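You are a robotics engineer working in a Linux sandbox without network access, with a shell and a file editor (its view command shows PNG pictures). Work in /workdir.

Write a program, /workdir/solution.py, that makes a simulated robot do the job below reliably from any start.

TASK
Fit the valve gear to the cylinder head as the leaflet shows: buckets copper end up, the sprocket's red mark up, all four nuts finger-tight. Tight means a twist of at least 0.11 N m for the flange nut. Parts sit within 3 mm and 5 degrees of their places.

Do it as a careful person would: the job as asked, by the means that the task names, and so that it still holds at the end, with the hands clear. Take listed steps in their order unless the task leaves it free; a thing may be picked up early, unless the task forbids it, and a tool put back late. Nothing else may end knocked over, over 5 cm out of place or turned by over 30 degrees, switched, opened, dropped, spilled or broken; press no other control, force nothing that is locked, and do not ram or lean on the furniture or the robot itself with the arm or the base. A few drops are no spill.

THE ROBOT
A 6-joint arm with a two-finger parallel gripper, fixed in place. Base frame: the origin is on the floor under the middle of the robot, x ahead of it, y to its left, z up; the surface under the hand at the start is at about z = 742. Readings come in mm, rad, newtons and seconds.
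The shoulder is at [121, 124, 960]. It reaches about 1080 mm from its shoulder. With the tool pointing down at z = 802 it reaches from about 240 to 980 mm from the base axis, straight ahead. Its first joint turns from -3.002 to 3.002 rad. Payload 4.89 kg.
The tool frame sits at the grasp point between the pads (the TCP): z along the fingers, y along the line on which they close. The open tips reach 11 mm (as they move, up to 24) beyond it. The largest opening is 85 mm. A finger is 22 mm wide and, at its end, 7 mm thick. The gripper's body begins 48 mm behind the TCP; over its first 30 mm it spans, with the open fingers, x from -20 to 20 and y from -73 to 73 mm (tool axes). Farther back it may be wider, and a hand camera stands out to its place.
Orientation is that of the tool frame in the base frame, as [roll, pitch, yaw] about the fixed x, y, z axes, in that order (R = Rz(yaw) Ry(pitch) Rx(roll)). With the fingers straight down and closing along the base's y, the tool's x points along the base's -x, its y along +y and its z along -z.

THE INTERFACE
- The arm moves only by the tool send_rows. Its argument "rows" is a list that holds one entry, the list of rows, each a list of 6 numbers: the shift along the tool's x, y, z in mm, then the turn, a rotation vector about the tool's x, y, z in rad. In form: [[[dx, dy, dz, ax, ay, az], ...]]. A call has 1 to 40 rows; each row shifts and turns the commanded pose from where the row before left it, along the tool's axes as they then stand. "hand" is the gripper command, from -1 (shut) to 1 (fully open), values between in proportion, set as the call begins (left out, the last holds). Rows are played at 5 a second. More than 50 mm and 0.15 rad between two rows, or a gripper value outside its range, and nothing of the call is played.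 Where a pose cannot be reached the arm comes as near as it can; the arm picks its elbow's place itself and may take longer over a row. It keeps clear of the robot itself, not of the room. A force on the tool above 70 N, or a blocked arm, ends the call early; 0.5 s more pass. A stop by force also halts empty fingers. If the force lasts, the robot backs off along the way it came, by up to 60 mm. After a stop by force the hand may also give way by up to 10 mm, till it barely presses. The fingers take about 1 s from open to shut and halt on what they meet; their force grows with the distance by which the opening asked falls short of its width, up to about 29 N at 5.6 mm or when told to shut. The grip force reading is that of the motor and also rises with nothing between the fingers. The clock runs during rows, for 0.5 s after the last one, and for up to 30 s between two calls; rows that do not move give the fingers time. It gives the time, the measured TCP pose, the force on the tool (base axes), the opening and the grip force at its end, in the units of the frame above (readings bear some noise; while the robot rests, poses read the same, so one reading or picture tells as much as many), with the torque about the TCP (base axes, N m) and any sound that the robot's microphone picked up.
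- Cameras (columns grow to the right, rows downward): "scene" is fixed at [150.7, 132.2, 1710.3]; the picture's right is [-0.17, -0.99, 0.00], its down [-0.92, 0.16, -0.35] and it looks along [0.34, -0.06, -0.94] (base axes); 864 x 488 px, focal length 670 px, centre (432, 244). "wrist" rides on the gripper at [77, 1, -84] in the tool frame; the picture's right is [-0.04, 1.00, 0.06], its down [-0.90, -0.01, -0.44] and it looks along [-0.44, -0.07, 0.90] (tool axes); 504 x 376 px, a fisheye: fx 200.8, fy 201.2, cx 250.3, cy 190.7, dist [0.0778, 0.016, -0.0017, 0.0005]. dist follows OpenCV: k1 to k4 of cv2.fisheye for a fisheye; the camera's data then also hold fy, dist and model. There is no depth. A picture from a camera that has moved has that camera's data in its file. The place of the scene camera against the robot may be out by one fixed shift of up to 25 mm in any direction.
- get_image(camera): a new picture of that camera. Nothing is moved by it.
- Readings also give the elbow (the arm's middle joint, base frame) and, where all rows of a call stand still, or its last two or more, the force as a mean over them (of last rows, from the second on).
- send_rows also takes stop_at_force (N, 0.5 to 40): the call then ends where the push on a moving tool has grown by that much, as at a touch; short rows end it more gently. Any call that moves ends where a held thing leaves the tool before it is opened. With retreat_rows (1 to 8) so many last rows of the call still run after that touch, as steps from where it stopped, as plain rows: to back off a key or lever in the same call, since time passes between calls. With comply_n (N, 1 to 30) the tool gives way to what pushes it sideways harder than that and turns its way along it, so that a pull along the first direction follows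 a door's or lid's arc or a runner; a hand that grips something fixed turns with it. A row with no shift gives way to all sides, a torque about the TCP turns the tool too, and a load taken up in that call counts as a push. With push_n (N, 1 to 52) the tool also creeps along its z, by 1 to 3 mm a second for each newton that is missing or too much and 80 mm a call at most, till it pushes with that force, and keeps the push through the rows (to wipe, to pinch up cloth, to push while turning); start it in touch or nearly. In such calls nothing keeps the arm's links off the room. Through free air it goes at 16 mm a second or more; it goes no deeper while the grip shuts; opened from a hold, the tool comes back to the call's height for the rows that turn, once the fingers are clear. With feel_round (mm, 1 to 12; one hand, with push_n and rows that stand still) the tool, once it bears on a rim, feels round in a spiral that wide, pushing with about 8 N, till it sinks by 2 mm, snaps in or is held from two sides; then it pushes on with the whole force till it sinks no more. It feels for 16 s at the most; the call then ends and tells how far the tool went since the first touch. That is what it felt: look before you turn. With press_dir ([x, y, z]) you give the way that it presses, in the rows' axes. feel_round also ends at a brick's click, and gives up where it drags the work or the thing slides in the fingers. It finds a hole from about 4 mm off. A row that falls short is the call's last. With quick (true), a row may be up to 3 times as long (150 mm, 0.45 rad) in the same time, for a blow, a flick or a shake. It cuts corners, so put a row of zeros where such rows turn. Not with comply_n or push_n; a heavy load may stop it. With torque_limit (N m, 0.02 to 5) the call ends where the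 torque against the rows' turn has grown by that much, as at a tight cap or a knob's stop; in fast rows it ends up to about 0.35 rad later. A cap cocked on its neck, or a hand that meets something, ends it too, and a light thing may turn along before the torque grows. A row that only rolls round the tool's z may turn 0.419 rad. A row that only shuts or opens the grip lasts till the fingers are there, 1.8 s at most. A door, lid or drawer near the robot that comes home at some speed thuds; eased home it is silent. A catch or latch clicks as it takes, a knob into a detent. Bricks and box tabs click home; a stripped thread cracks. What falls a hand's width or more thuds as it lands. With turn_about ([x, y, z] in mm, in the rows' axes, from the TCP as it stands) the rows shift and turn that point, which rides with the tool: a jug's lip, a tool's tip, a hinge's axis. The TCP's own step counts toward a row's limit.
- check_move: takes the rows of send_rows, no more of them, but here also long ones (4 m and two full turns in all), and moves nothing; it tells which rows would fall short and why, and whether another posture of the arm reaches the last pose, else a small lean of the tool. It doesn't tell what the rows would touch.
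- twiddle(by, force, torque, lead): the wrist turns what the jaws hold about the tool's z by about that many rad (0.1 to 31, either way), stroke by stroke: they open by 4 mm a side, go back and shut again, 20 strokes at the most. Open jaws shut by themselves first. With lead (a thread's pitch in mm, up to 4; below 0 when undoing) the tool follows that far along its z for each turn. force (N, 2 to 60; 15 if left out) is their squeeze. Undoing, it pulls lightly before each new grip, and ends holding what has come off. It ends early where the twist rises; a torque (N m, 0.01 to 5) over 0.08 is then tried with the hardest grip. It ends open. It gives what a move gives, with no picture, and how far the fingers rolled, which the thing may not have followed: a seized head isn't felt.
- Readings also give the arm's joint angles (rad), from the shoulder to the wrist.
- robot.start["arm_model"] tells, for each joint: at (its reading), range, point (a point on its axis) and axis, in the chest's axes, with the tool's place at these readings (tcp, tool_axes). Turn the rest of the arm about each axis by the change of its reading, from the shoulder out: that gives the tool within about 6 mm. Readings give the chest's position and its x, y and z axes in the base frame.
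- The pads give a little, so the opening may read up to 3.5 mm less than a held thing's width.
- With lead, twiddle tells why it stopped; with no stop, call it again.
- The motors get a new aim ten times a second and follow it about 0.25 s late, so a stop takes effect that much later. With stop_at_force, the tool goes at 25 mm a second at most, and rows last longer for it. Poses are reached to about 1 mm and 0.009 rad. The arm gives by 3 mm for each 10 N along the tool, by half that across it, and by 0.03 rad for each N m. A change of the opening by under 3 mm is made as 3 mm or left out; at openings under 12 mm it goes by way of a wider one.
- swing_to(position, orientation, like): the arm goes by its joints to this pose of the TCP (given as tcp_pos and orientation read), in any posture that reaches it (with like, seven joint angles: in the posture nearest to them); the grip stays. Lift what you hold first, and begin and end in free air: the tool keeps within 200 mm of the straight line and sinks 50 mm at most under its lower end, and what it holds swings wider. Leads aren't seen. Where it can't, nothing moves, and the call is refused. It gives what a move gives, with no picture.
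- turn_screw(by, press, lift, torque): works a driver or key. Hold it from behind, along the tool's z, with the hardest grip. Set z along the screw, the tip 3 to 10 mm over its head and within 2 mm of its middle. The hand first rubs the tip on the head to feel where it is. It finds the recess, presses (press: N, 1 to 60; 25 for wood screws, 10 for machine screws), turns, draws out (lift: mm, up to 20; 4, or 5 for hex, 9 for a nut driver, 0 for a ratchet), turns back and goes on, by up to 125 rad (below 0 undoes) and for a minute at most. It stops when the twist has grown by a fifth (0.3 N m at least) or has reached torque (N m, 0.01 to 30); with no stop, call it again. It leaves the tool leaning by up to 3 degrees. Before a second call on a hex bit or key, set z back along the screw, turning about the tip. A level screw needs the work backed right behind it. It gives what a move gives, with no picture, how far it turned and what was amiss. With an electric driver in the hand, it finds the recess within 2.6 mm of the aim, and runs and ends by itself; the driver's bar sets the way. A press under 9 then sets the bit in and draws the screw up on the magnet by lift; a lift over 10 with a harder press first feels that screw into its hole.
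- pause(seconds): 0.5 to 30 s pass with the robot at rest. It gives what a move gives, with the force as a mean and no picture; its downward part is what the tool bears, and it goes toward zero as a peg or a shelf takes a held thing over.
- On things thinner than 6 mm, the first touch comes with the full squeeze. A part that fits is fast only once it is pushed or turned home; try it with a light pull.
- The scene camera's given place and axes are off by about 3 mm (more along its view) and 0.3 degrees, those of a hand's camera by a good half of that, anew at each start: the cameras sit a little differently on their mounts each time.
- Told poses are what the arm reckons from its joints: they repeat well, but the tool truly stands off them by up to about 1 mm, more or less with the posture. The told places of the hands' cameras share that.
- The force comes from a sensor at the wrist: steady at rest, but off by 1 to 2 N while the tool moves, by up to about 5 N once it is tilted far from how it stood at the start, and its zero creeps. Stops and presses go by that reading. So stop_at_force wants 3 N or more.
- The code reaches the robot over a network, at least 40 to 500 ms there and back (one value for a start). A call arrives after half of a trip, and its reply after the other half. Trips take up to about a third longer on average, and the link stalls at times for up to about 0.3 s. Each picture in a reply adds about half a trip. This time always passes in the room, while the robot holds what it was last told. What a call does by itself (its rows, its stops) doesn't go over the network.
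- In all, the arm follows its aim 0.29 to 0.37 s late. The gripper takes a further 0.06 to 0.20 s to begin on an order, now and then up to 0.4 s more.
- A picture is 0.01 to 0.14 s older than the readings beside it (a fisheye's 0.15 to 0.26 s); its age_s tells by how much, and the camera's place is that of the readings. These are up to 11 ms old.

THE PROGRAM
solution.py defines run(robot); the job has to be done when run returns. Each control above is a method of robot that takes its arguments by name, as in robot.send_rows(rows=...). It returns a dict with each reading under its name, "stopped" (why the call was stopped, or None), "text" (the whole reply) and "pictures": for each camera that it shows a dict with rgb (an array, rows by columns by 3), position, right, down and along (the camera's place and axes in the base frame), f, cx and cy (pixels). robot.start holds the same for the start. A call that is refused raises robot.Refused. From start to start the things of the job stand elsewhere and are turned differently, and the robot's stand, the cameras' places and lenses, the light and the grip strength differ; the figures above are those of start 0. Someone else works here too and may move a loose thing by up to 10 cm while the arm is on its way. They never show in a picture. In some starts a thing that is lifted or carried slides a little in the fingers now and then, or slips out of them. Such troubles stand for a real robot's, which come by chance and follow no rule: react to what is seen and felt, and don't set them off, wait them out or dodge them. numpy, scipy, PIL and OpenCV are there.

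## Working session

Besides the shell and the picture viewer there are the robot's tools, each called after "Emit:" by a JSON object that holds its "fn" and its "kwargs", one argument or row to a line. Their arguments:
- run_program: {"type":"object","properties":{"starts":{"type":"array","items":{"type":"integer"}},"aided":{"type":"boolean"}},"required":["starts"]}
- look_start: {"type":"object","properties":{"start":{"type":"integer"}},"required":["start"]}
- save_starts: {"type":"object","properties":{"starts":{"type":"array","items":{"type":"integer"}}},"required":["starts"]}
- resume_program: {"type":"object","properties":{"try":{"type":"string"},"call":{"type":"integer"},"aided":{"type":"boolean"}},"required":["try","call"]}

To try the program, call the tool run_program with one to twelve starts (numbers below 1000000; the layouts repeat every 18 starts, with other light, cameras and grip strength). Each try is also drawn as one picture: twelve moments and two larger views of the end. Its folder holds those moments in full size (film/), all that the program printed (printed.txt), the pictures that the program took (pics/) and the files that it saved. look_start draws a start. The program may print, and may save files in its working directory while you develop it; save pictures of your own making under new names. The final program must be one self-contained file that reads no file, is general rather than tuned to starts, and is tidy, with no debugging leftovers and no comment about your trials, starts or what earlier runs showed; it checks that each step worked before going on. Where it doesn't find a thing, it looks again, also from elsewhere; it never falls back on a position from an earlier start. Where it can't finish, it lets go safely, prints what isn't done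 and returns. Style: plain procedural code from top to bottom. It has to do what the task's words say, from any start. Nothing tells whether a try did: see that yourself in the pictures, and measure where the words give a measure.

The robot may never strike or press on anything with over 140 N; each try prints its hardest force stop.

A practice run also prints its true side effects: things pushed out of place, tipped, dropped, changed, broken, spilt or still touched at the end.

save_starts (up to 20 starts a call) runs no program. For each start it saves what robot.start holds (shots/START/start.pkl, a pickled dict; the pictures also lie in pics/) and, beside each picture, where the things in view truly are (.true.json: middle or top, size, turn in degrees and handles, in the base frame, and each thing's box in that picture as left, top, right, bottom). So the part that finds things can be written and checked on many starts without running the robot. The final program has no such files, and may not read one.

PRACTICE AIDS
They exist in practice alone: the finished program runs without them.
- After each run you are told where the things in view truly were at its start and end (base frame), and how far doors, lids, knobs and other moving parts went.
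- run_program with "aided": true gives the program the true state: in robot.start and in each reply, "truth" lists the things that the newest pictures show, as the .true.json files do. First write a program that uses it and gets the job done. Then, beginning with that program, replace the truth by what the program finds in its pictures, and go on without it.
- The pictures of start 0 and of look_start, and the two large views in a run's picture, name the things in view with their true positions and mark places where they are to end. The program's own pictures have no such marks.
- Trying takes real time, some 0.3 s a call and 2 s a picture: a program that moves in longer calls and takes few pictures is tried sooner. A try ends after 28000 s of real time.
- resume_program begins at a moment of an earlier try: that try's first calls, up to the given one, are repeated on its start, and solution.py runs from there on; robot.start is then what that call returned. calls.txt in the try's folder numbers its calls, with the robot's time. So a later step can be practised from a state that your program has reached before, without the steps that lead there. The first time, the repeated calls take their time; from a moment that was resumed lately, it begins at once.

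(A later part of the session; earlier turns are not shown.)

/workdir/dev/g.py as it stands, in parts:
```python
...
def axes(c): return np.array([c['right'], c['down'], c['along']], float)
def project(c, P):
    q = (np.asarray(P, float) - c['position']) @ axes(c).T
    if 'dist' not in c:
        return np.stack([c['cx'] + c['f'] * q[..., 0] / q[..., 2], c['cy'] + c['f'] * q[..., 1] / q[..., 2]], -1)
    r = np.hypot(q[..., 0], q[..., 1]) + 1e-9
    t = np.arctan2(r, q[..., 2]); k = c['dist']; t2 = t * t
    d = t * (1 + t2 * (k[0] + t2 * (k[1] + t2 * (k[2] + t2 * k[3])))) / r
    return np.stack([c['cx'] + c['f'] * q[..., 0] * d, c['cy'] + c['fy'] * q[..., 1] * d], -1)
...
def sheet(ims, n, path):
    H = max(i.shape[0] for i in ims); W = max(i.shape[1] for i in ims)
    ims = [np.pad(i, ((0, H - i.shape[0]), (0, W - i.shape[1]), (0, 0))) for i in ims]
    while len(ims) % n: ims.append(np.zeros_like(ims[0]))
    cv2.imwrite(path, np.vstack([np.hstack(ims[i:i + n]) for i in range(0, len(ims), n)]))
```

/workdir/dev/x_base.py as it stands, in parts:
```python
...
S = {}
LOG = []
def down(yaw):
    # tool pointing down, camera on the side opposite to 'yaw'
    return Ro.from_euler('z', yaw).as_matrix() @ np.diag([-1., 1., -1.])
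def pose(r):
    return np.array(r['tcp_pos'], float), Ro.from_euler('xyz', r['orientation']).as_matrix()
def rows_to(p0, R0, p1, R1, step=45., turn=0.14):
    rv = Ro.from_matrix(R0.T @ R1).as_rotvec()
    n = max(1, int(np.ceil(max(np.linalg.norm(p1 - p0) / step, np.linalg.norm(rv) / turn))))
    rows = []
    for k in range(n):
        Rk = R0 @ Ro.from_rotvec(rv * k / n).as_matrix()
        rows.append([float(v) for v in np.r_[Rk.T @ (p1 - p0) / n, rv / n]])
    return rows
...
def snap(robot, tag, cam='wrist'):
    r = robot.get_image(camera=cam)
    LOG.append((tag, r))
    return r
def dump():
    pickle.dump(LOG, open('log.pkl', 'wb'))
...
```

View /workdir/v/a.png

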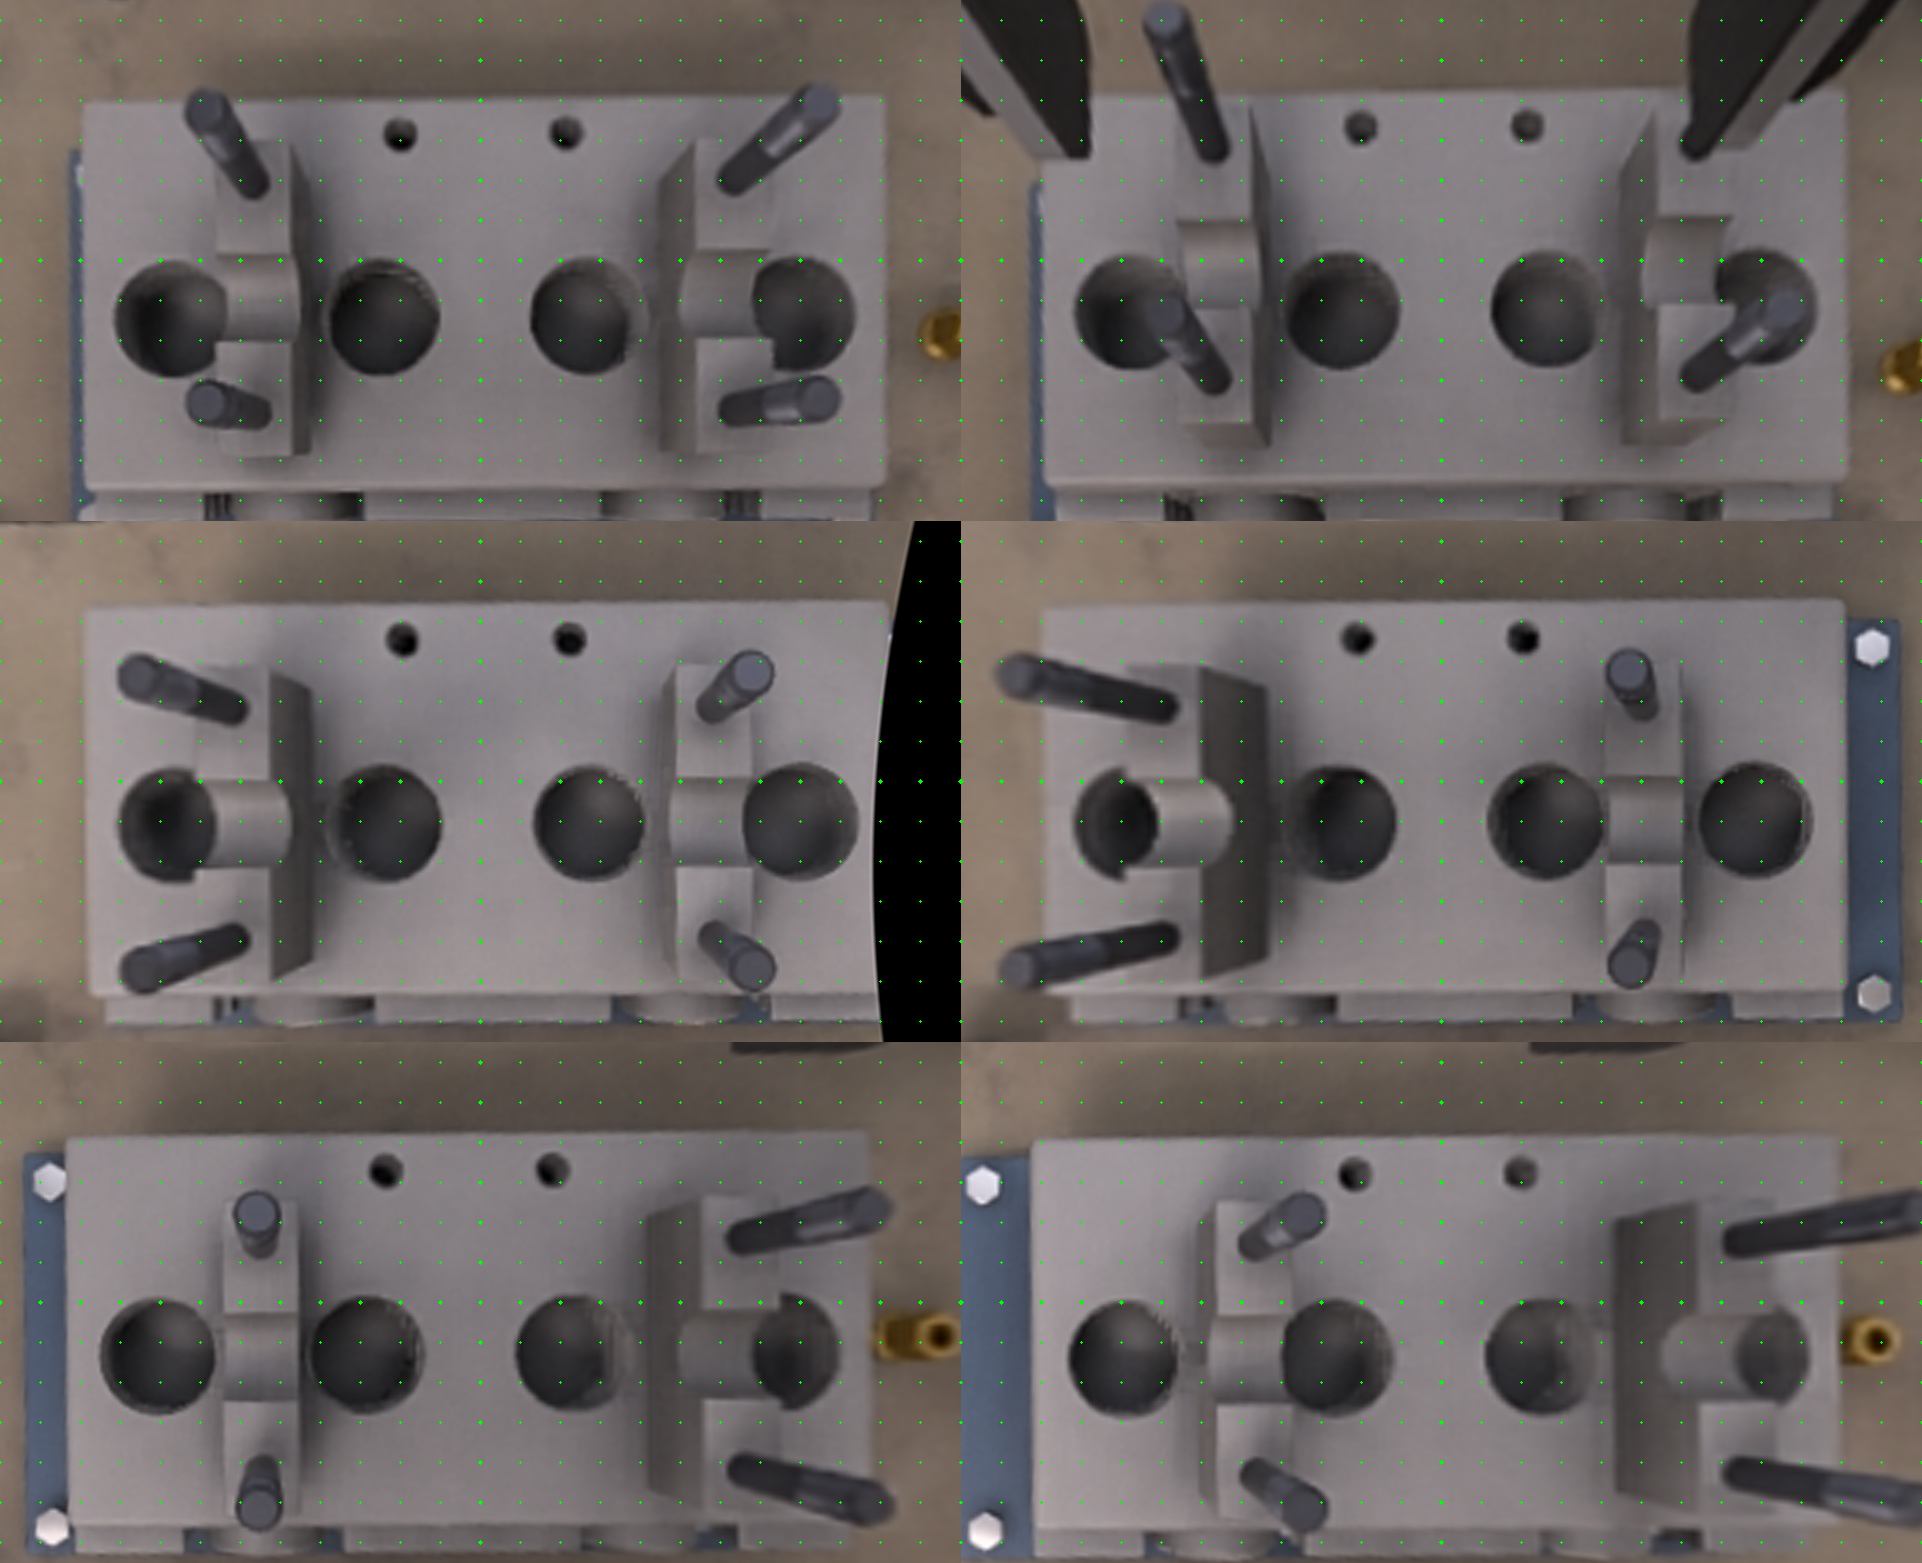

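```bash
cd /workdir; cat > dev/x2.py <<'EOF'
def goc(robot, p, R, step=45., still=0, tag='', **kw):
    p0, R0 = S['cmd']
    p = np.array(p, float)
    rows = rows_to(p0, R0, p, R, step) + [[0.] * 6] * still
    for i in range(0, len(rows), 40):
        r = robot.send_rows(rows=[rows[i:i + 40]], **kw)
        S['r'] = r
        if r['stopped']: break
    S['cmd'] = (p, R)
    q, Q = pose(r)
    if tag is not None:
        print(tag, np.round(p, 1), 'err', np.round(q - p, 2), np.round(Ro.from_matrix(Q @ R.T).as_rotvec() * 1000, 0), 't', r['t'], 'F', r['ft_force'], r['stopped'] or '')
    return r
def run(robot):
    S['r'] = robot.start
    S['cmd'] = pose(robot.start)
    c = np.array([501., 67., 0])
    yaw = np.radians(5)
    R = down(yaw)
    p = np.array([c[0], c[1], 950])
    goc(robot, p, R)
    for i in range(5): goc(robot, p, R, tag='zero')
    for i in range(2):
        r = robot.pause(seconds=1); print('pause', np.round(pose(r)[0] - p, 2))
    for i in range(6):
        p = p + [0.3, 0, 0]; goc(robot, p, R, tag='x+.3')
    for i in range(6):
        p = p + [-0.3, 0, 0]; goc(robot, p, R, tag='x-.3')
    for i in range(6):
        p = p + [0, 0, -3]; goc(robot, p, R, tag='z-3')
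    for i in range(3):
        goc(robot, p + [0, 0, 40], R, tag='up'); goc(robot, p, R, tag='down')
    for i in range(2):
        goc(robot, p + [0, 100, 0], R, tag='side', still=3); goc(robot, p, R, tag='back', still=3)
    for dy, tilt, roll, back, z in [(0, 0, 0, 75, 890), (0, 0, 0, 20, 875), (0, .3, 0, 60, 885), (0, -.3, 0, 0, 885), (0, 0, .3, 50, 890), (0, 0, -.3, 50, 890), (1.57, 0, 0, 60, 900), (1.57, 0, 0, 20, 875), (2.6, 0, 0, 60, 900), (0.8, 0, 0, 60, 880), (0, 0, 0, 70, 980), (-.8, 0, 0, 60, 880), (-1.57, 0, 0, 60, 900), (-1.57, 0, 0, 20, 875), (-2.6, 0, 0, 60, 900), (-1, 0, 0, 60, 940)]:
        R = down(yaw + dy)
        goc(robot, np.array([c[0], c[1], z]) - R[:, 0] * back, R @ Ro.from_rotvec([roll, tilt, 0]).as_matrix(), still=2, tag=None)
        LOG.append(('pose', S['r']))
        snap(robot, 'head')
    for y in (-90, 10, 110):
        for x, z in ((630, 850), (660, 950)):
            goc(robot, [x + .17 * y, y, z], down(np.radians(-10)) @ Ro.from_rotvec([0, -.5, 0]).as_matrix(), tag=None)
            snap(robot, 'leaf')
    R = down(yaw)
    goc(robot, [420, -100, 900], R, hand=-1)
    r = goc(robot, [420, -100, 785], R); print(r['text'])
    snap(robot, 'shut')
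    r = goc(robot, [420, -100, 745], R, step=2, stop_at_force=4); print(r['text'])
    r = robot.send_rows(rows=[[[0]*6]*3]); print(r['text'][:200])
    r = robot.send_rows(rows=[[[0,0,-1,0,0,0]]]); print(r['text'][:200])
    r = robot.send_rows(rows=[[[0,0,-1,0,0,0]]]); print(r['text'][:200])
    r = robot.send_rows(rows=[[[0,0,-20,0,0,0]]]); print(r['text'][:200])
    for h in (-.7, -.4, 0, .4, 1):
        r = robot.send_rows(rows=[[[0]*6]], hand=h); print(h, r['t'], r['finger_gap'], r['gripper_force'])
        LOG.append(('gpose', r)); snap(robot, 'gap')
    dump()
EOF
cat dev/x_base.py dev/x2.py > solution.py
```

```text
(no output)
```

Emit:
{"fn": "run_program", "kwargs": {
  "starts": [0]
}}

```text
start 0: the program ran to its end; ended at 131 s after 98 calls; force stops 0; side effects: none; picture: runs/004_start0/film.png
truly, at the start (base frame, mm): tappet bucket middle [509.0, 284.0, 755.0], turned -87.0 degrees; tappet bucket middle [339.0, 176.0, 755.0], turned 149.0 degrees; tappet bucket middle [642.0, 319.0, 755.0], turned 133.0 degrees; tappet bucket middle [405.0, 224.0, 755.0], turned -165.0 degrees; camshaft middle [260.0, 168.0, 761.0], turned -79.0 degrees; bearing cap middle [342.0, -166.0, 751.0], turned 178.0 degrees; bearing cap middle [533.0, -149.0, 751.0], turned -120.0 degrees; oil pipe middle [337.0, 257.0, 775.0], turned -84.0 degrees; flange nut middle [464.0, -211.0, 749.0], turned -178.0 degrees; flange nut middle [382.0, 32.0, 749.0], turned 95.0 degrees; flange nut middle [519.0, -83.0, 749.0], turned 90.0 degrees; flange nut middle [360.0, -50.0, 749.0], turned 104.0 degrees; valve gear leaflet middle [758.0, 54.0, 875.0], turned -100.0 degrees; scrap tray middle [497.0, -323.0, 757.0], turned -48.0 degrees; filter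 cover middle [366.0, -365.0, 777.0], turned -105.0 degrees
truly, at the end (base frame, mm): tappet bucket middle [509.0, 284.0, 755.0], turned -87.0 degrees; tappet bucket middle [339.0, 176.0, 755.0], turned 149.0 degrees; tappet bucket middle [642.0, 319.0, 755.0], turned 133.0 degrees; tappet bucket middle [405.0, 224.0, 755.0], turned -165.0 degrees; camshaft middle [260.0, 168.0, 761.0], turned -79.0 degrees; bearing cap middle [342.0, -166.0, 751.0], turned 178.0 degrees; bearing cap middle [533.0, -149.0, 751.0], turned -120.0 degrees; oil pipe middle [337.0, 257.0, 775.0], turned -84.0 degrees; flange nut middle [464.0, -211.0, 749.0], turned -178.0 degrees; flange nut middle [382.0, 32.0, 749.0], turned 95.0 degrees; flange nut middle [519.0, -83.0, 749.0], turned 90.0 degrees; flange nut middle [360.0, -50.0, 749.0], turned 104.0 degrees; scrap tray middle [497.0, -323.0, 757.0], turned -48.0 degrees; filter cover middle [366.0, -365.0, 777.0], turned -105.0 degrees; sealing collar middle [393.0, -443.0, 746.0], turned -144.0 degrees; valve gear leaflet middle [758.0, 54.0, 875.0], turned -100.0 degrees
0.2] [-3. -2.  1.] t 43.2 F [-0.5, 1.0, 0.8] 
side [501. 167. 932.] err [-0.1 -0.1 -1.1] [-3. -2.  1.] t 45.4 F [-0.1, 0.5, 0.3] 
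back [501.  67. 932.] err [-0.1 -0.3 -0.4] [-3. -2.  1.] t 47.5 F [0.1, 1.1, 0.6] 
 [ 420. -100.  900.] err [-0.9 -0.1 -0.6] [ 2. -2. -2.] t 110.6 F [0.2, 0.9, 0.5] 
 [ 420. -100.  785.] err [-0.9 -0.1 -0.8] [-1.  3. -2.] t 112.1 F [-0.5, 1.3, 0.3] 
t: 112.1
tcp_pos: [419.1, -100.1, 784.2]
orientation: [3.142, -0.003, -3.056]
ft_force: [-0.5, 1.3, 0.3]
moment: [-0.18, -0.09, 0.02]
finger_gap: 0.0
gripper_force: 23.4
joint angles: [-0.637, 0.178, 0.0, 2.506, 2.683, 1.573, -0.723]
elbow: [124.9, -38.9, 1378.1]
joints allow a turn about the tool's z of: [3.665, -2.269]
chest position: [-0.0, 0.0, 959.8]
chest axes: [[1.0, 0.0, 0.0], [0.0, 1.0, 0.0], [0.0, 0.0, 1.0]]
 [ 420. -100.  745.] err [-0.6  0.  20.9] [-1.  2. -2.] t 115.6 F [0.8, 1.4, 1.4] stopped in row 11: the force on the tool changed by as much as was asked; the commanded pose now lies on the row's line, as far along as the tool got
t: 115.6
tcp_pos: [419.4, -100.0, 765.9]
orientation: [3.142, -0.002, -3.056]
ft_force: [0.8, 1.4, 1.4]
moment: [-0.2, 0.08, 0.01]
finger_gap: 0.0
gripper_force: 23.2
joint angles: [-0.639, 0.246, 0.0, 2.517, 2.761, 1.573, -0.724]
elbow: [147.2, -55.9, 1371.9]
joints allow a turn about the tool's z of: [3.665, -2.269]
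chest position: [-0.0, 0.0, 959.8]
chest axes: [[1.0, 0.0, 0.0], [0.0, 1.0, 0.0], [0.0, 0.0, 1.0]]
stopped in row 11: the force on the tool changed by as much as was asked; the commanded pose now lies on the row's line, as far along as the tool got
t: 117.2
tcp_pos: [419.4, -100.0, 766.0]
orientation: [3.142, -0.002, -3.056]
ft_force: [0.3, 1.9, 1.0]
mean force: [0.44, 1.59, 0.92]
moment: [-0.26, 0.04, 0.01]
finger_gap: 0.0
gripper_force: 23.0
j
t: 118.3
tcp_pos: [419.7, -100.1, 767.0]
orientation: [3.142, -0.002, -3.056]
ft_force: [0.1, 1.0, 0.6]
moment: [-0.14, 0.03, 0.02]
finger_gap: 0.0
gripper_force: 23.3
joint angles: [-0.637, 0.241, 0.
t: 119.5
tcp_pos: [419.3, -100.2, 768.3]
orientation: [3.142, -0.002, -3.056]
ft_force: [-0.8, 0.9, -0.2]
moment: [-0.13, -0.1, 0.0]
finger_gap: 0.0
gripper_force: 22.8
joint angles: [-0.637, 0.237, 0
t: 120.6
tcp_pos: [418.9, -100.0, 787.7]
orientation: [3.142, -0.002, -3.056]
ft_force: [-0.4, 0.8, -0.5]
moment: [-0.11, -0.04, 0.0]
finger_gap: 0.0
gripper_force: 22.8
joint angles: [-0.639, 0.166, 
-0.7 122.2 12.9 0.1
-0.4 124.1 26.1 0.1
0 126.1 42.9 0.1
0.4 128.1 60.1 0.0
1 130.1 84.8 0.0
```

```bash
cd /workdir; grep -v -e chest -e elbow -e joint runs/004_start0/printed.txt | head -60 | cut -c1-250
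```

```text
 [501.  67. 950.] err [-0.2  0.  -0.3] [-1. -4.  1.] t 1.7 F [-0.1, -0.2, -0.3] 
zero [501.  67. 950.] err [-0.2 -0.2 -0.4] [-3. -2.  1.] t 2.9 F [0.0, 0.4, 0.2] 
zero [501.  67. 950.] err [-0.2 -0.2 -0.4] [-3. -2.  1.] t 4.0 F [0.1, 0.5, -0.3] 
zero [501.  67. 950.] err [-0.2 -0.2 -0.3] [-3. -2.  1.] t 5.2 F [-0.2, 0.5, 0.5] 
zero [501.  67. 950.] err [-0.2 -0.2 -0.4] [-3. -2.  1.] t 6.4 F [-0.1, 1.0, 0.0] 
zero [501.  67. 950.] err [-0.2 -0.2 -0.3] [-3. -2.  1.] t 7.6 F [0.0, 0.9, 0.0] 
pause [-0.2 -0.2 -0.4]
pause [-0.2 -0.2 -0.3]
x+.3 [501.3  67.  950. ] err [-0.5 -0.2 -0.4] [-3. -2.  1.] t 12.3 F [0.0, 0.7, 0.1] 
x+.3 [501.6  67.  950. ] err [-0.8 -0.2 -0.3] [-3. -2.  1.] t 13.4 F [-0.3, 0.7, 0.2] 
x+.3 [501.9  67.  950. ] err [-0.3 -0.4 -0.5] [-3. -2.  1.] t 14.6 F [0.3, -0.2, 0.3] 
x+.3 [502.2  67.  950. ] err [-0.7 -0.4 -0.5] [-3. -2.  1.] t 15.7 F [0.3, 0.1, 0.3] 
x+.3 [502.5  67.  950. ] err [-0.9 -0.4 -0.5] [-3. -2.  1.] t 16.9 F [0.0, 0.2, -0.2] 
x+.3 [502.8  67.  950. ] err [-0.1  0.3 -0.3] [-4. -0.  1.] t 18.1 F [0.3, -0.1, 0.2] 
x-.3 [502.5  67.  950. ] err [ 0.2  0.2 -0.2] [-3. -2.  1.] t 19.2 F [0.4, -0.3, 0.1] 
x-.3 [502.2  67.  950. ] err [-0.4  0.4 -0.4] [-3. -2.  1.] t 20.4 F [0.3, -0.3, -0.3] 
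x-.3 [501.9  67.  950. ] err [-0.1  0.4 -0.3] [-3. -2.  1.] t 21.5 F [0.3, -0.3, 0.1] 
x-.3 [501.6  67.  950. ] err [ 0.2  0.4 -0.3] [-3. -2.  1.] t 22.7 F [0.3, -0.1, -0.2] 
x-.3 [501.3  67.  950. ] err [ 0.5  0.4 -0.3] [-3. -2.  1.] t 23.8 F [0.4, -0.1, -0.1] 
x-.3 [501.  67. 950.] err [-0.1 -0.1 -0.1] [-3. -2.  1.] t 25.0 F [0.2, 0.0, -0.5] 
z-3 [501.  67. 947.] err [-0.2 -0.2 -0.6] [-4. -0.  1.] t 26.1 F [-0.1, -0.2, 1.0] 
z-3 [501.  67. 944.] err [-0.1 -0.3 -0.5] [-3. -2.  1.] t 27.3 F [0.2, 1.0, 0.8] 
z-3 [501.  67. 941.] err [-0.3 -0.5 -0.6] [-3. -2.  1.] t 28.4 F [-0.1, 1.5, 0.8] 
z-3 [501.  67. 938.] err [-0.1 -0.3 -0.4] [-3. -2.  1.] t 29.6 F [0.2, 0.4, 0.6] 
z-3 [501.  67. 935.] err [-0.2 -0.3 -0.5] [-4. -0.  1.] t 30.8 F [-0.5, 0.8, 0.0] 
z-3 [501.  67. 932.] err [ 0.  -0.3 -0.4] [-3. -2.  1.] t 31.9 F [-0.2, -0.4, 0.3] 
up [501.  67. 972.] err [-0.1  0.  -0.7] [-3. -2.  1.] t 33.1 F [0.5, 0.4, -0.1] 
down [501.  67. 932.] err [-0.8  0.  -0.2] [-4. -0.  1.] t 34.3 F [-0.1, 0.7, 0.7] 
up [501.  67. 972.] err [-0.3 -0.1 -0.6] [-3. -2.  1.] t 35.4 F [-0.6, 0.2, 0.0] 
down [501.  67. 932.] err [-0.3 -0.2 -0.5] [-4. -0.  1.] t 36.6 F [0.2, 0.1, 0.6] 
up [501.  67. 972.] err [ 0.  -0.2 -0.3] [-3. -2.  1.] t 37.7 F [-0.5, 0.1, 0.2] 
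down [501.  67. 932.] err [-0.5  0.  -0.5] [-4. -0.  1.] t 38.9 F [0.2, 0.4, 0.8] 
side [501. 167. 932.] err [-0.2 -0.1 -0.1] [-3. -2.  1.] t 41.0 F [-0.6, -0.1, 0.7] 
back [501.  67. 932.] err [-0.3 -0.4 -0.2] [-3. -2.  1.] t 43.2 F [-0.5, 1.0, 0.8] 
side [501. 167. 932.] err [-0.1 -0.1 -1.1] [-3. -2.  1.] t 45.4 F [-0.1, 0.5, 0.3] 
back [501.  67. 932.] err [-0.1 -0.3 -0.4] [-3. -2.  1.] t 47.5 F [0.1, 1.1, 0.6] 
 [ 420. -100.  900.] err [-0.9 -0.1 -0.6] [ 2. -2. -2.] t 110.6 F [0.2, 0.9, 0.5] 
 [ 420. -100.  785.] err [-0.9 -0.1 -0.8] [-1.  3. -2.] t 112.1 F [-0.5, 1.3, 0.3] 
t: 112.1
tcp_pos: [419.1, -100.1, 784.2]
orientation: [3.142, -0.003, -3.056]
ft_force: [-0.5, 1.3, 0.3]
moment: [-0.18, -0.09, 0.02]
finger_gap: 0.0
gripper_force: 23.4
 [ 420. -100.  745.] err [-0.6  0.  20.9] [-1.  2. -2.] t 115.6 F [0.8, 1.4, 1.4] stopped in row 11: the force on the tool changed by as much as was asked; the commanded pose now lies on the row's line, as far along as the tool got
t: 115.6
tcp_pos: [419.4, -100.0, 765.9]
orientation: [3.142, -0.002, -3.056]
ft_force: [0.8, 1.4, 1.4]
moment: [-0.2, 0.08, 0.01]
finger_gap: 0.0
gripper_force: 23.2
stopped in row 11: the force on the tool changed by as much as was asked; the commanded pose now lies on the row's line, as far along as the tool got
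t: 117.2
tcp_pos: [419.4, -100.0, 766.0]
orientation: [3.142, -0.002, -3.056]
ft_force: [0.3, 1.9, 1.0]
mean force: [0.44, 1.59, 0.92]
moment: [-0.26, 0.04, 0.01]
```

```bash
cd /workdir; cat > dev/t1.py <<'EOF'
from g import *
L=pickle.load(open('runs/004_start0/log.pkl','rb'))
C=[r['pictures']['wrist'] for t,r in L if t=='leaf']
ims=[cv2.resize(c['rgb'][::-1,::-1,::-1][100:,40:-40],None,fx=2,fy=2,interpolation=cv2.INTER_CUBIC) for c in C[:4]]
sheet(ims,2,'v/a.png')
EOF
python3 dev/t1.py
```

```text
(no output)
```

View /workdir/v/a.png

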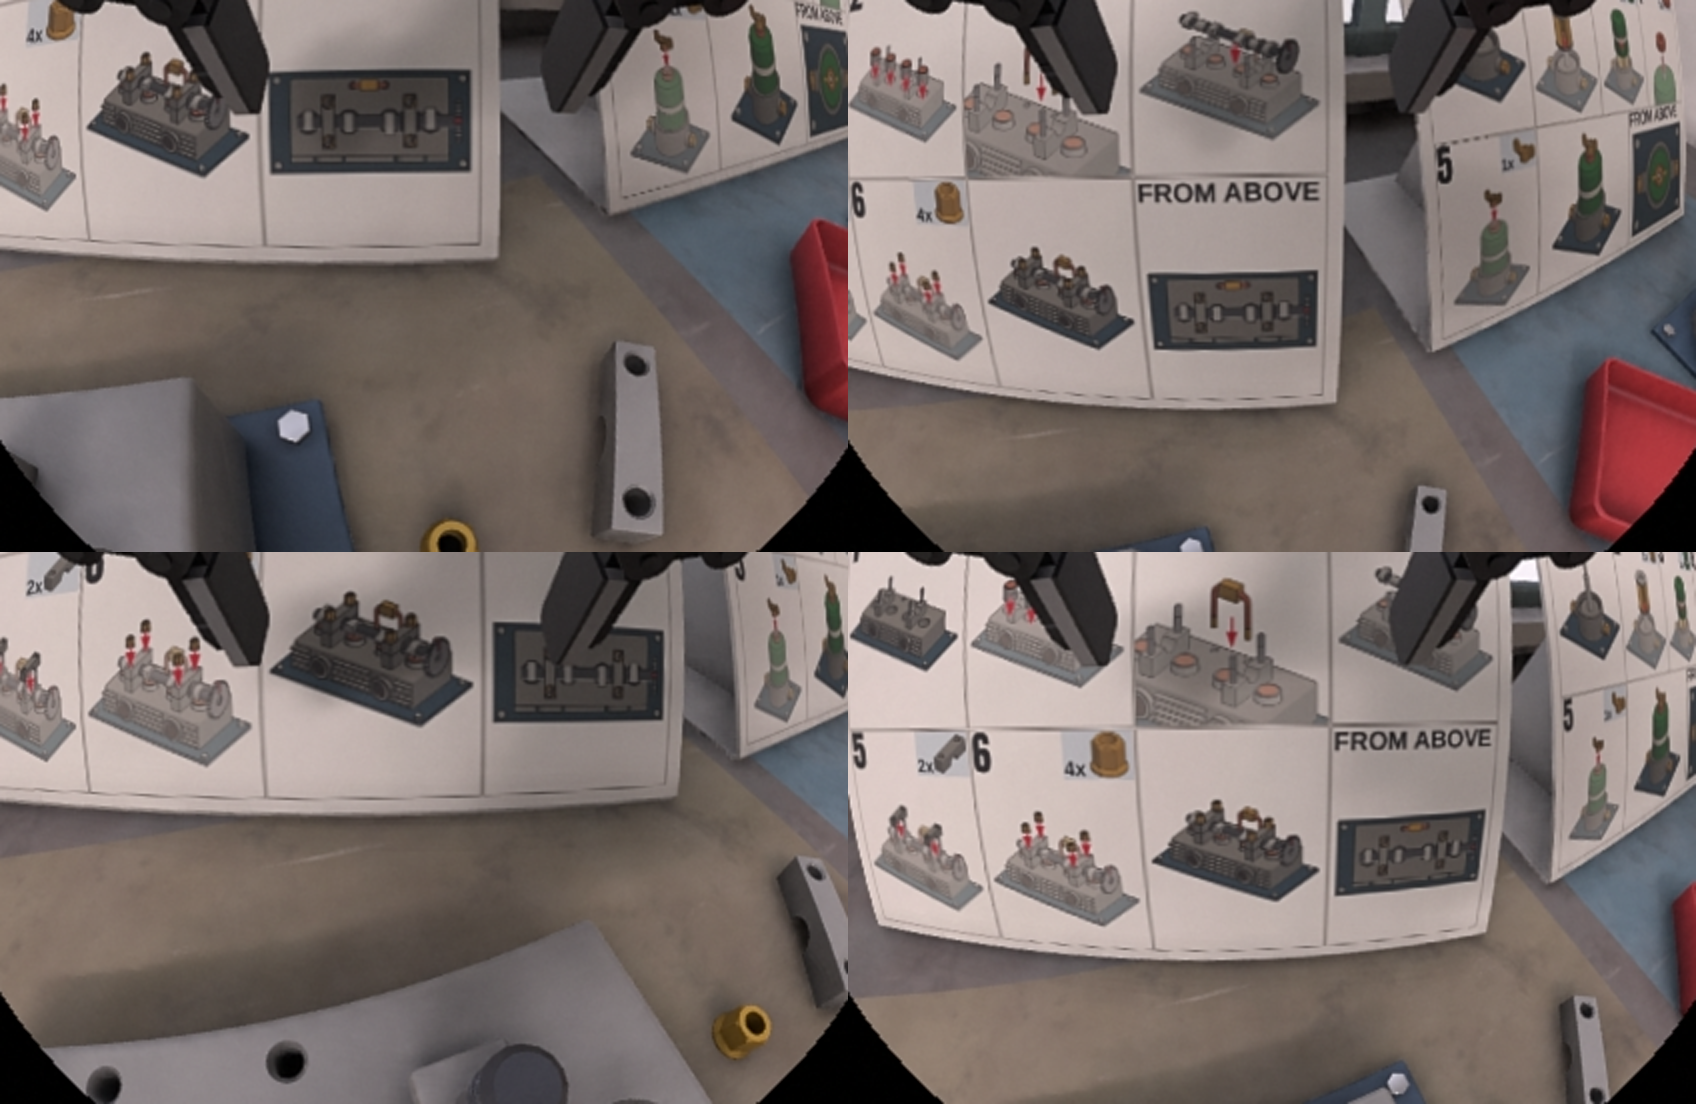

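```bash
cd /workdir; cat >> dev/g.py <<'EOF'
def pose(r):
    return np.array(r['tcp_pos'], float), Ro.from_euler('xyz', r['orientation']).as_matrix()
def fixcam(c, d):
    A = axes(c); A2 = Ro.from_rotvec(d[3:6]).as_matrix() @ A
    return dict(c, position=c['position'] + d[:3] @ A, right=A2[0], down=A2[1], along=A2[2])
def edges(c, P, N, reach, sign=None):
    uv = project(c, P); T = project(c, P + 0.3 * N[1]) - uv
    n = np.stack([T[:, 1], -T[:, 0]], 1); n /= np.linalg.norm(n, axis=1, keepdims=True) + 1e-9
    n *= np.sign(np.sum(n * (project(c, P + 0.3 * N[0]) - uv), 1))[:, None]
    s = np.arange(-reach - 1, reach + 1.01, 0.25)
    m = (uv[:, None] + s[None, :, None] * n[:, None]).astype(np.float32)
    im = cv2.GaussianBlur(c['rgb'].astype(np.float32), (0, 0), 0.6)
    v = cv2.remap(im, m[..., 0], m[..., 1], cv2.INTER_CUBIC)
    d = v[:, 4:] - v[:, :-4]; s = s[2:-2]
    g = np.linalg.norm(d, axis=2) / 1.73
    if sign is not None: g = np.where(sign[:, None] * d.mean(2) < 0, 0, g)
    k = np.clip(g.argmax(1), 1, len(s) - 2); i = np.arange(len(k))
    a, b, e = g[i, k - 1], g[i, k], g[i, k + 1]
    ok = (b >= a) & (b >= e) & (b > 2.5)
    off = s[k] + 0.125 * (a - e) / np.minimum(a - 2 * b + e, -1e-6)
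    ok &= (uv[:, 0] > 8) & (uv[:, 0] < 495) & (uv[:, 1] > 8) & (uv[:, 1] < 368)
    return uv + off[:, None] * n, n, np.where(ok, b, 0)
def circ(c, r, n):
    a = np.arange(n) * 2 * np.pi / n; N = np.stack([np.cos(a), np.sin(a), 0 * a], 1)
    return np.array(c) + r * N, N, np.stack([-np.sin(a), np.cos(a), 0 * a], 1)
def line(a, b, N, n):
    a = np.array(a, float); b = np.array(b, float); t = (np.arange(n) + 1) / (n + 1)
    return a + t[:, None] * (b - a), np.tile(np.array(N, float), (n, 1)), np.tile((b - a) / np.linalg.norm(b - a), (n, 1))
def hidden(P, eye, boxes):
    d = eye - P; out = np.zeros(len(P), bool)
    for lo, hi in boxes:
        t0 = (np.array(lo) - P) / d; t1 = (np.array(hi) - P) / d
        a = np.minimum(t0, t1).max(1); b = np.maximum(t0, t1).min(1)
        out |= (b > np.maximum(a, 0.004)) & (a < 1)
    return out
EOF
cat > dev/t2.py <<'EOF'
from g import *
import sys
L=pickle.load(open('runs/004_start0/log.pkl','rb'))
C=[r['pictures']['wrist'] for t,r in L if t=='head']; PS=[pose(r) for t,r in L if t=='pose']
G=dict(b1=25.,b2=76.,br=14.,px=20.,py=44.,pr=4.,x0=-98.,x1=98.,y0=-42.,y1=52.,sx=50.5,sy=24.,sz=53.,sr=4.,bx=119.,by0=-58.,by1=58.,bz=-46.,bR=5.2,pw=8.,pl=33.,ph=22.,ur=9.5)
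keys=list(G)
def model(g):
    F=[];sg=[];nm=[]
    def add(f,s,n): F.append(f); sg.extend([s]*len(f[0])); nm.extend([n]*len(f[0]))
    for s in (-1,1):
        add(circ([s*g['b1'],0,0],g['br'],40),1,'bore');add(circ([s*g['b2'],0,0],g['br'],40),1,'bore')
        add(circ([s*g['px'],g['py'],0],g['pr'],16),1,'hole')
        for t in (-1,1):
            add(circ([s*g['sx'],t*g['sy'],g['sz']],g['sr'],16),0,'stud')
            add(line([s*g['sx']+t*g['pw'],-g['pl'],g['ph']],[s*g['sx']+t*g['pw'],-10,g['ph']],[t,0,0],6),0,'ped')
            add(line([s*g['sx']+t*g['pw'],g['pl'],g['ph']],[s*g['sx']+t*g['pw'],10,g['ph']],[t,0,0],6),0,'ped')
            add(line([s*g['sx']-g['pw'],t*g['pl'],g['ph']],[s*g['sx']+g['pw'],t*g['pl'],g['ph']],[0,t,0],4),0,'ped')
            add(line([s*g['sx']-g['pw'],t*g['ur'],g['ph']],[s*g['sx']+g['pw'],t*g['ur'],g['ph']],[0,t,0],4),0,'ped')
        add(circ([s*g['bx'],g['by0'],g['bz']],g['bR'],12),-1,'bolt');add(circ([s*g['bx'],g['by1'],g['bz']],g['bR'],12),-1,'bolt')
    add(line([g['x0'],g['y1'],0],[g['x1'],g['y1'],0],[0,1,0],30),0,'out')
    add(line([g['x0'],g['y0'],0],[g['x1'],g['y0'],0],[0,-1,0],30),-1,'out')
    add(line([g['x0'],g['y0'],0],[g['x0'],g['y1'],0],[-1,0,0],15),0,'out')
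    add(line([g['x1'],g['y0'],0],[g['x1'],g['y1'],0],[1,0,0],15),0,'out')
    return [np.vstack([f[k] for f in F]) for k in range(3)]+[np.array(sg),np.array(nm)]
x=np.r_[502.,66.,792.,np.radians(-84.7),np.zeros(6),[G[k] for k in keys]]
def unpack(x): return x[:3],Ro.from_euler('z',x[3]).as_matrix(),x[4:10]*[1,1,1,.001,.001,.001],dict(zip(keys,x[10:]))
for it,reach in enumerate((7,5,4,4,3,3,2,2,1.5,1.5)):
    o,R,d,g=unpack(x); P,N,T,sg,nm=model(g); obs=[]
    boxes=[([s*g['sx']-g['pw']-.0,-g['pl'],0],[s*g['sx']+g['pw']+.0,g['pl'],g['ph']]) for s in(-1,1)]+[([s*g['sx']-4.5,t*g['sy']-4.5,0],[s*g['sx']+4.5,t*g['sy']+4.5,g['sz']]) for s in(-1,1) for t in (-1,1)]+[([g['x0'],g['y0']-10,-50],[g['x1'],g['y1'],0])]
    for c,(p,Q) in zip(C,PS):
        c2=fixcam(c,d); W=P@R.T+o
        uv,n,w=edges(c2,W,(N@R.T,T@R.T),reach,sg)
        ok=(w>3)&~hidden(P,R.T@(c2['position']-o),boxes)&~hidden((W-p)@Q,Q.T@(c2['position']-p),[([-14,38,-80],[14,75,15]),([-14,-75,-80],[14,-38,15]),([-40,-75,-150],[30,75,-45])])
        obs.append((ok,uv[ok],n[ok]))
    x0=x.copy()
    def res(x):
        o,R,d,g=unpack(x); W=model(g)[0]@R.T+o
        return np.concatenate([np.sum((project(fixcam(c,d),W[ok])-uv)*n,1) for c,(ok,uv,n) in zip(C,obs)]+[(x-x0)[10:]*(30 if it<1 else .01)])
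    s=least_squares(res,x,loss='cauchy',f_scale=max(.3,reach/5),max_nfev=20); x=s.x
    print(it,np.median(abs(s.fun)),x[:3],np.degrees(x[3]),x[4:10])
print({k:round(float(v),2) for k,v in unpack(x)[3].items()})
o,R,d,g=unpack(x); W=model(g)[0]@R.T+o
print('offset in tool',PS[0][1].T@(fixcam(C[0],d)['position']-C[0]['position']))
ims=[]
for c,(ok,uv,n) in zip(C,obs):
    c2=fixcam(c,d)
    f=lambda t:np.sum((project(c2,W[ok]+t)-uv)*n,1)
    s=least_squares(f,np.zeros(3),loss='cauchy',f_scale=.3); print(s.x,np.median(abs(s.fun)).round(2),ok.sum())
    im=cv2.resize(c['rgb'][:,:,::-1],None,fx=3,fy=3,interpolation=cv2.INTER_CUBIC)
    for q in project(c2,W[ok]): cv2.circle(im,tuple(np.round(q*3+1).astype(int)),1,(0,255,0),-1)
    ims.append(im[100:750,300:1200])
sheet([ims[i] for i in (0,1,4,7)],2,'v/a.png')
np.save('dev/cal0.npy',d)
EOF
python3 dev/t2.py
```

```text
0 0.39324150012822223 [501.48  67.19 792.79] -84.25789632572678 [ 0.69  2.45  1.05  3.47 -5.36  4.78]
1 0.236669678558641 [501.47  67.2  793.14] -84.26605863864421 [ 0.72  2.6   1.72  2.18 -5.61  4.83]
2 0.21954207662225436 [501.46  67.2  793.16] -84.26259348962061 [ 0.71  2.59  1.75  2.2  -5.66  4.91]
3 0.22014718932673377 [501.46  67.19 793.15] -84.26326301767386 [ 0.72  2.58  1.76  2.23 -5.64  4.94]
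4 0.21280179727819476 [501.46  67.19 793.2 ] -84.26066212120281 [ 0.72  2.55  1.74  2.37 -5.64  4.98]
5 0.20972713278204652 [501.46  67.19 793.22] -84.2651130313118 [ 0.72  2.56  1.73  2.39 -5.6   4.91]
6 0.19680201683819398 [501.47  67.19 793.26] -84.2592681206405 [ 0.73  2.54  1.7   2.53 -5.61  5.02]
7 0.19639569248374034 [501.46  67.19 793.26] -84.2596027941454 [ 0.72  2.53  1.7   2.56 -5.64  5.01]
8 0.1872173456078734 [501.47  67.19 793.27] -84.26065325484059 [ 0.72  2.52  1.7   2.61 -5.63  4.99]
9 0.1874605695244933 [501.47  67.19 793.25] -84.26165819185455 [ 0.72  2.52  1.69  2.61 -5.62  4.97]
{'b1': 24.99, 'b2': 75.47, 'br': 13.97, 'px': 20.11, 'py': 44.36, 'pr': 3.85, 'x0': -97.08, 'x1': 97.18, 'y0': -41.12, 'y1': 53.19, 'sx': 50.0, 'sy': 24.01, 'sz': 51.08, 'sr': 4.05, 'bx': 115.1, 'by0': -52.52, 'by1': 52.58, 'bz': -41.96, 'bR': 5.26, 'pw': 7.79, 'pl': 33.0, 'ph': 22.14, 'ur': 9.29}
offset in tool [-3.04  0.57  0.45]
[ 0.05 -0.1   0.08] 0.15 365
[-0.09  0.02  0.12] 0.19 319
[-0.12 -0.12  0.17] 0.17 370
[-0.02 -0.03 -0.03] 0.2 347
[-0.17  0.06  0.24] 0.17 382
[-0.17 -0.05 -0.  ] 0.15 380
[ 0.05  0.22 -0.02] 0.17 349
[ 0.09  0.05 -0.08] 0.17 387
[-0.04 -0.01  0.03] 0.16 359
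[ 0.06  0.16 -0.07] 0.13 351
[-0.07  0.   -0.47] 0.18 427
[-0.01  0.07  0.13] 0.18 353
[ 0.04 -0.06 -0.21] 0.16 351
[ 0.16 -0.04  0.06] 0.19 388
[ 0.07 -0.07  0.03] 0.16 370
[ 0.   -0.1  -0.18] 0.14 401
```

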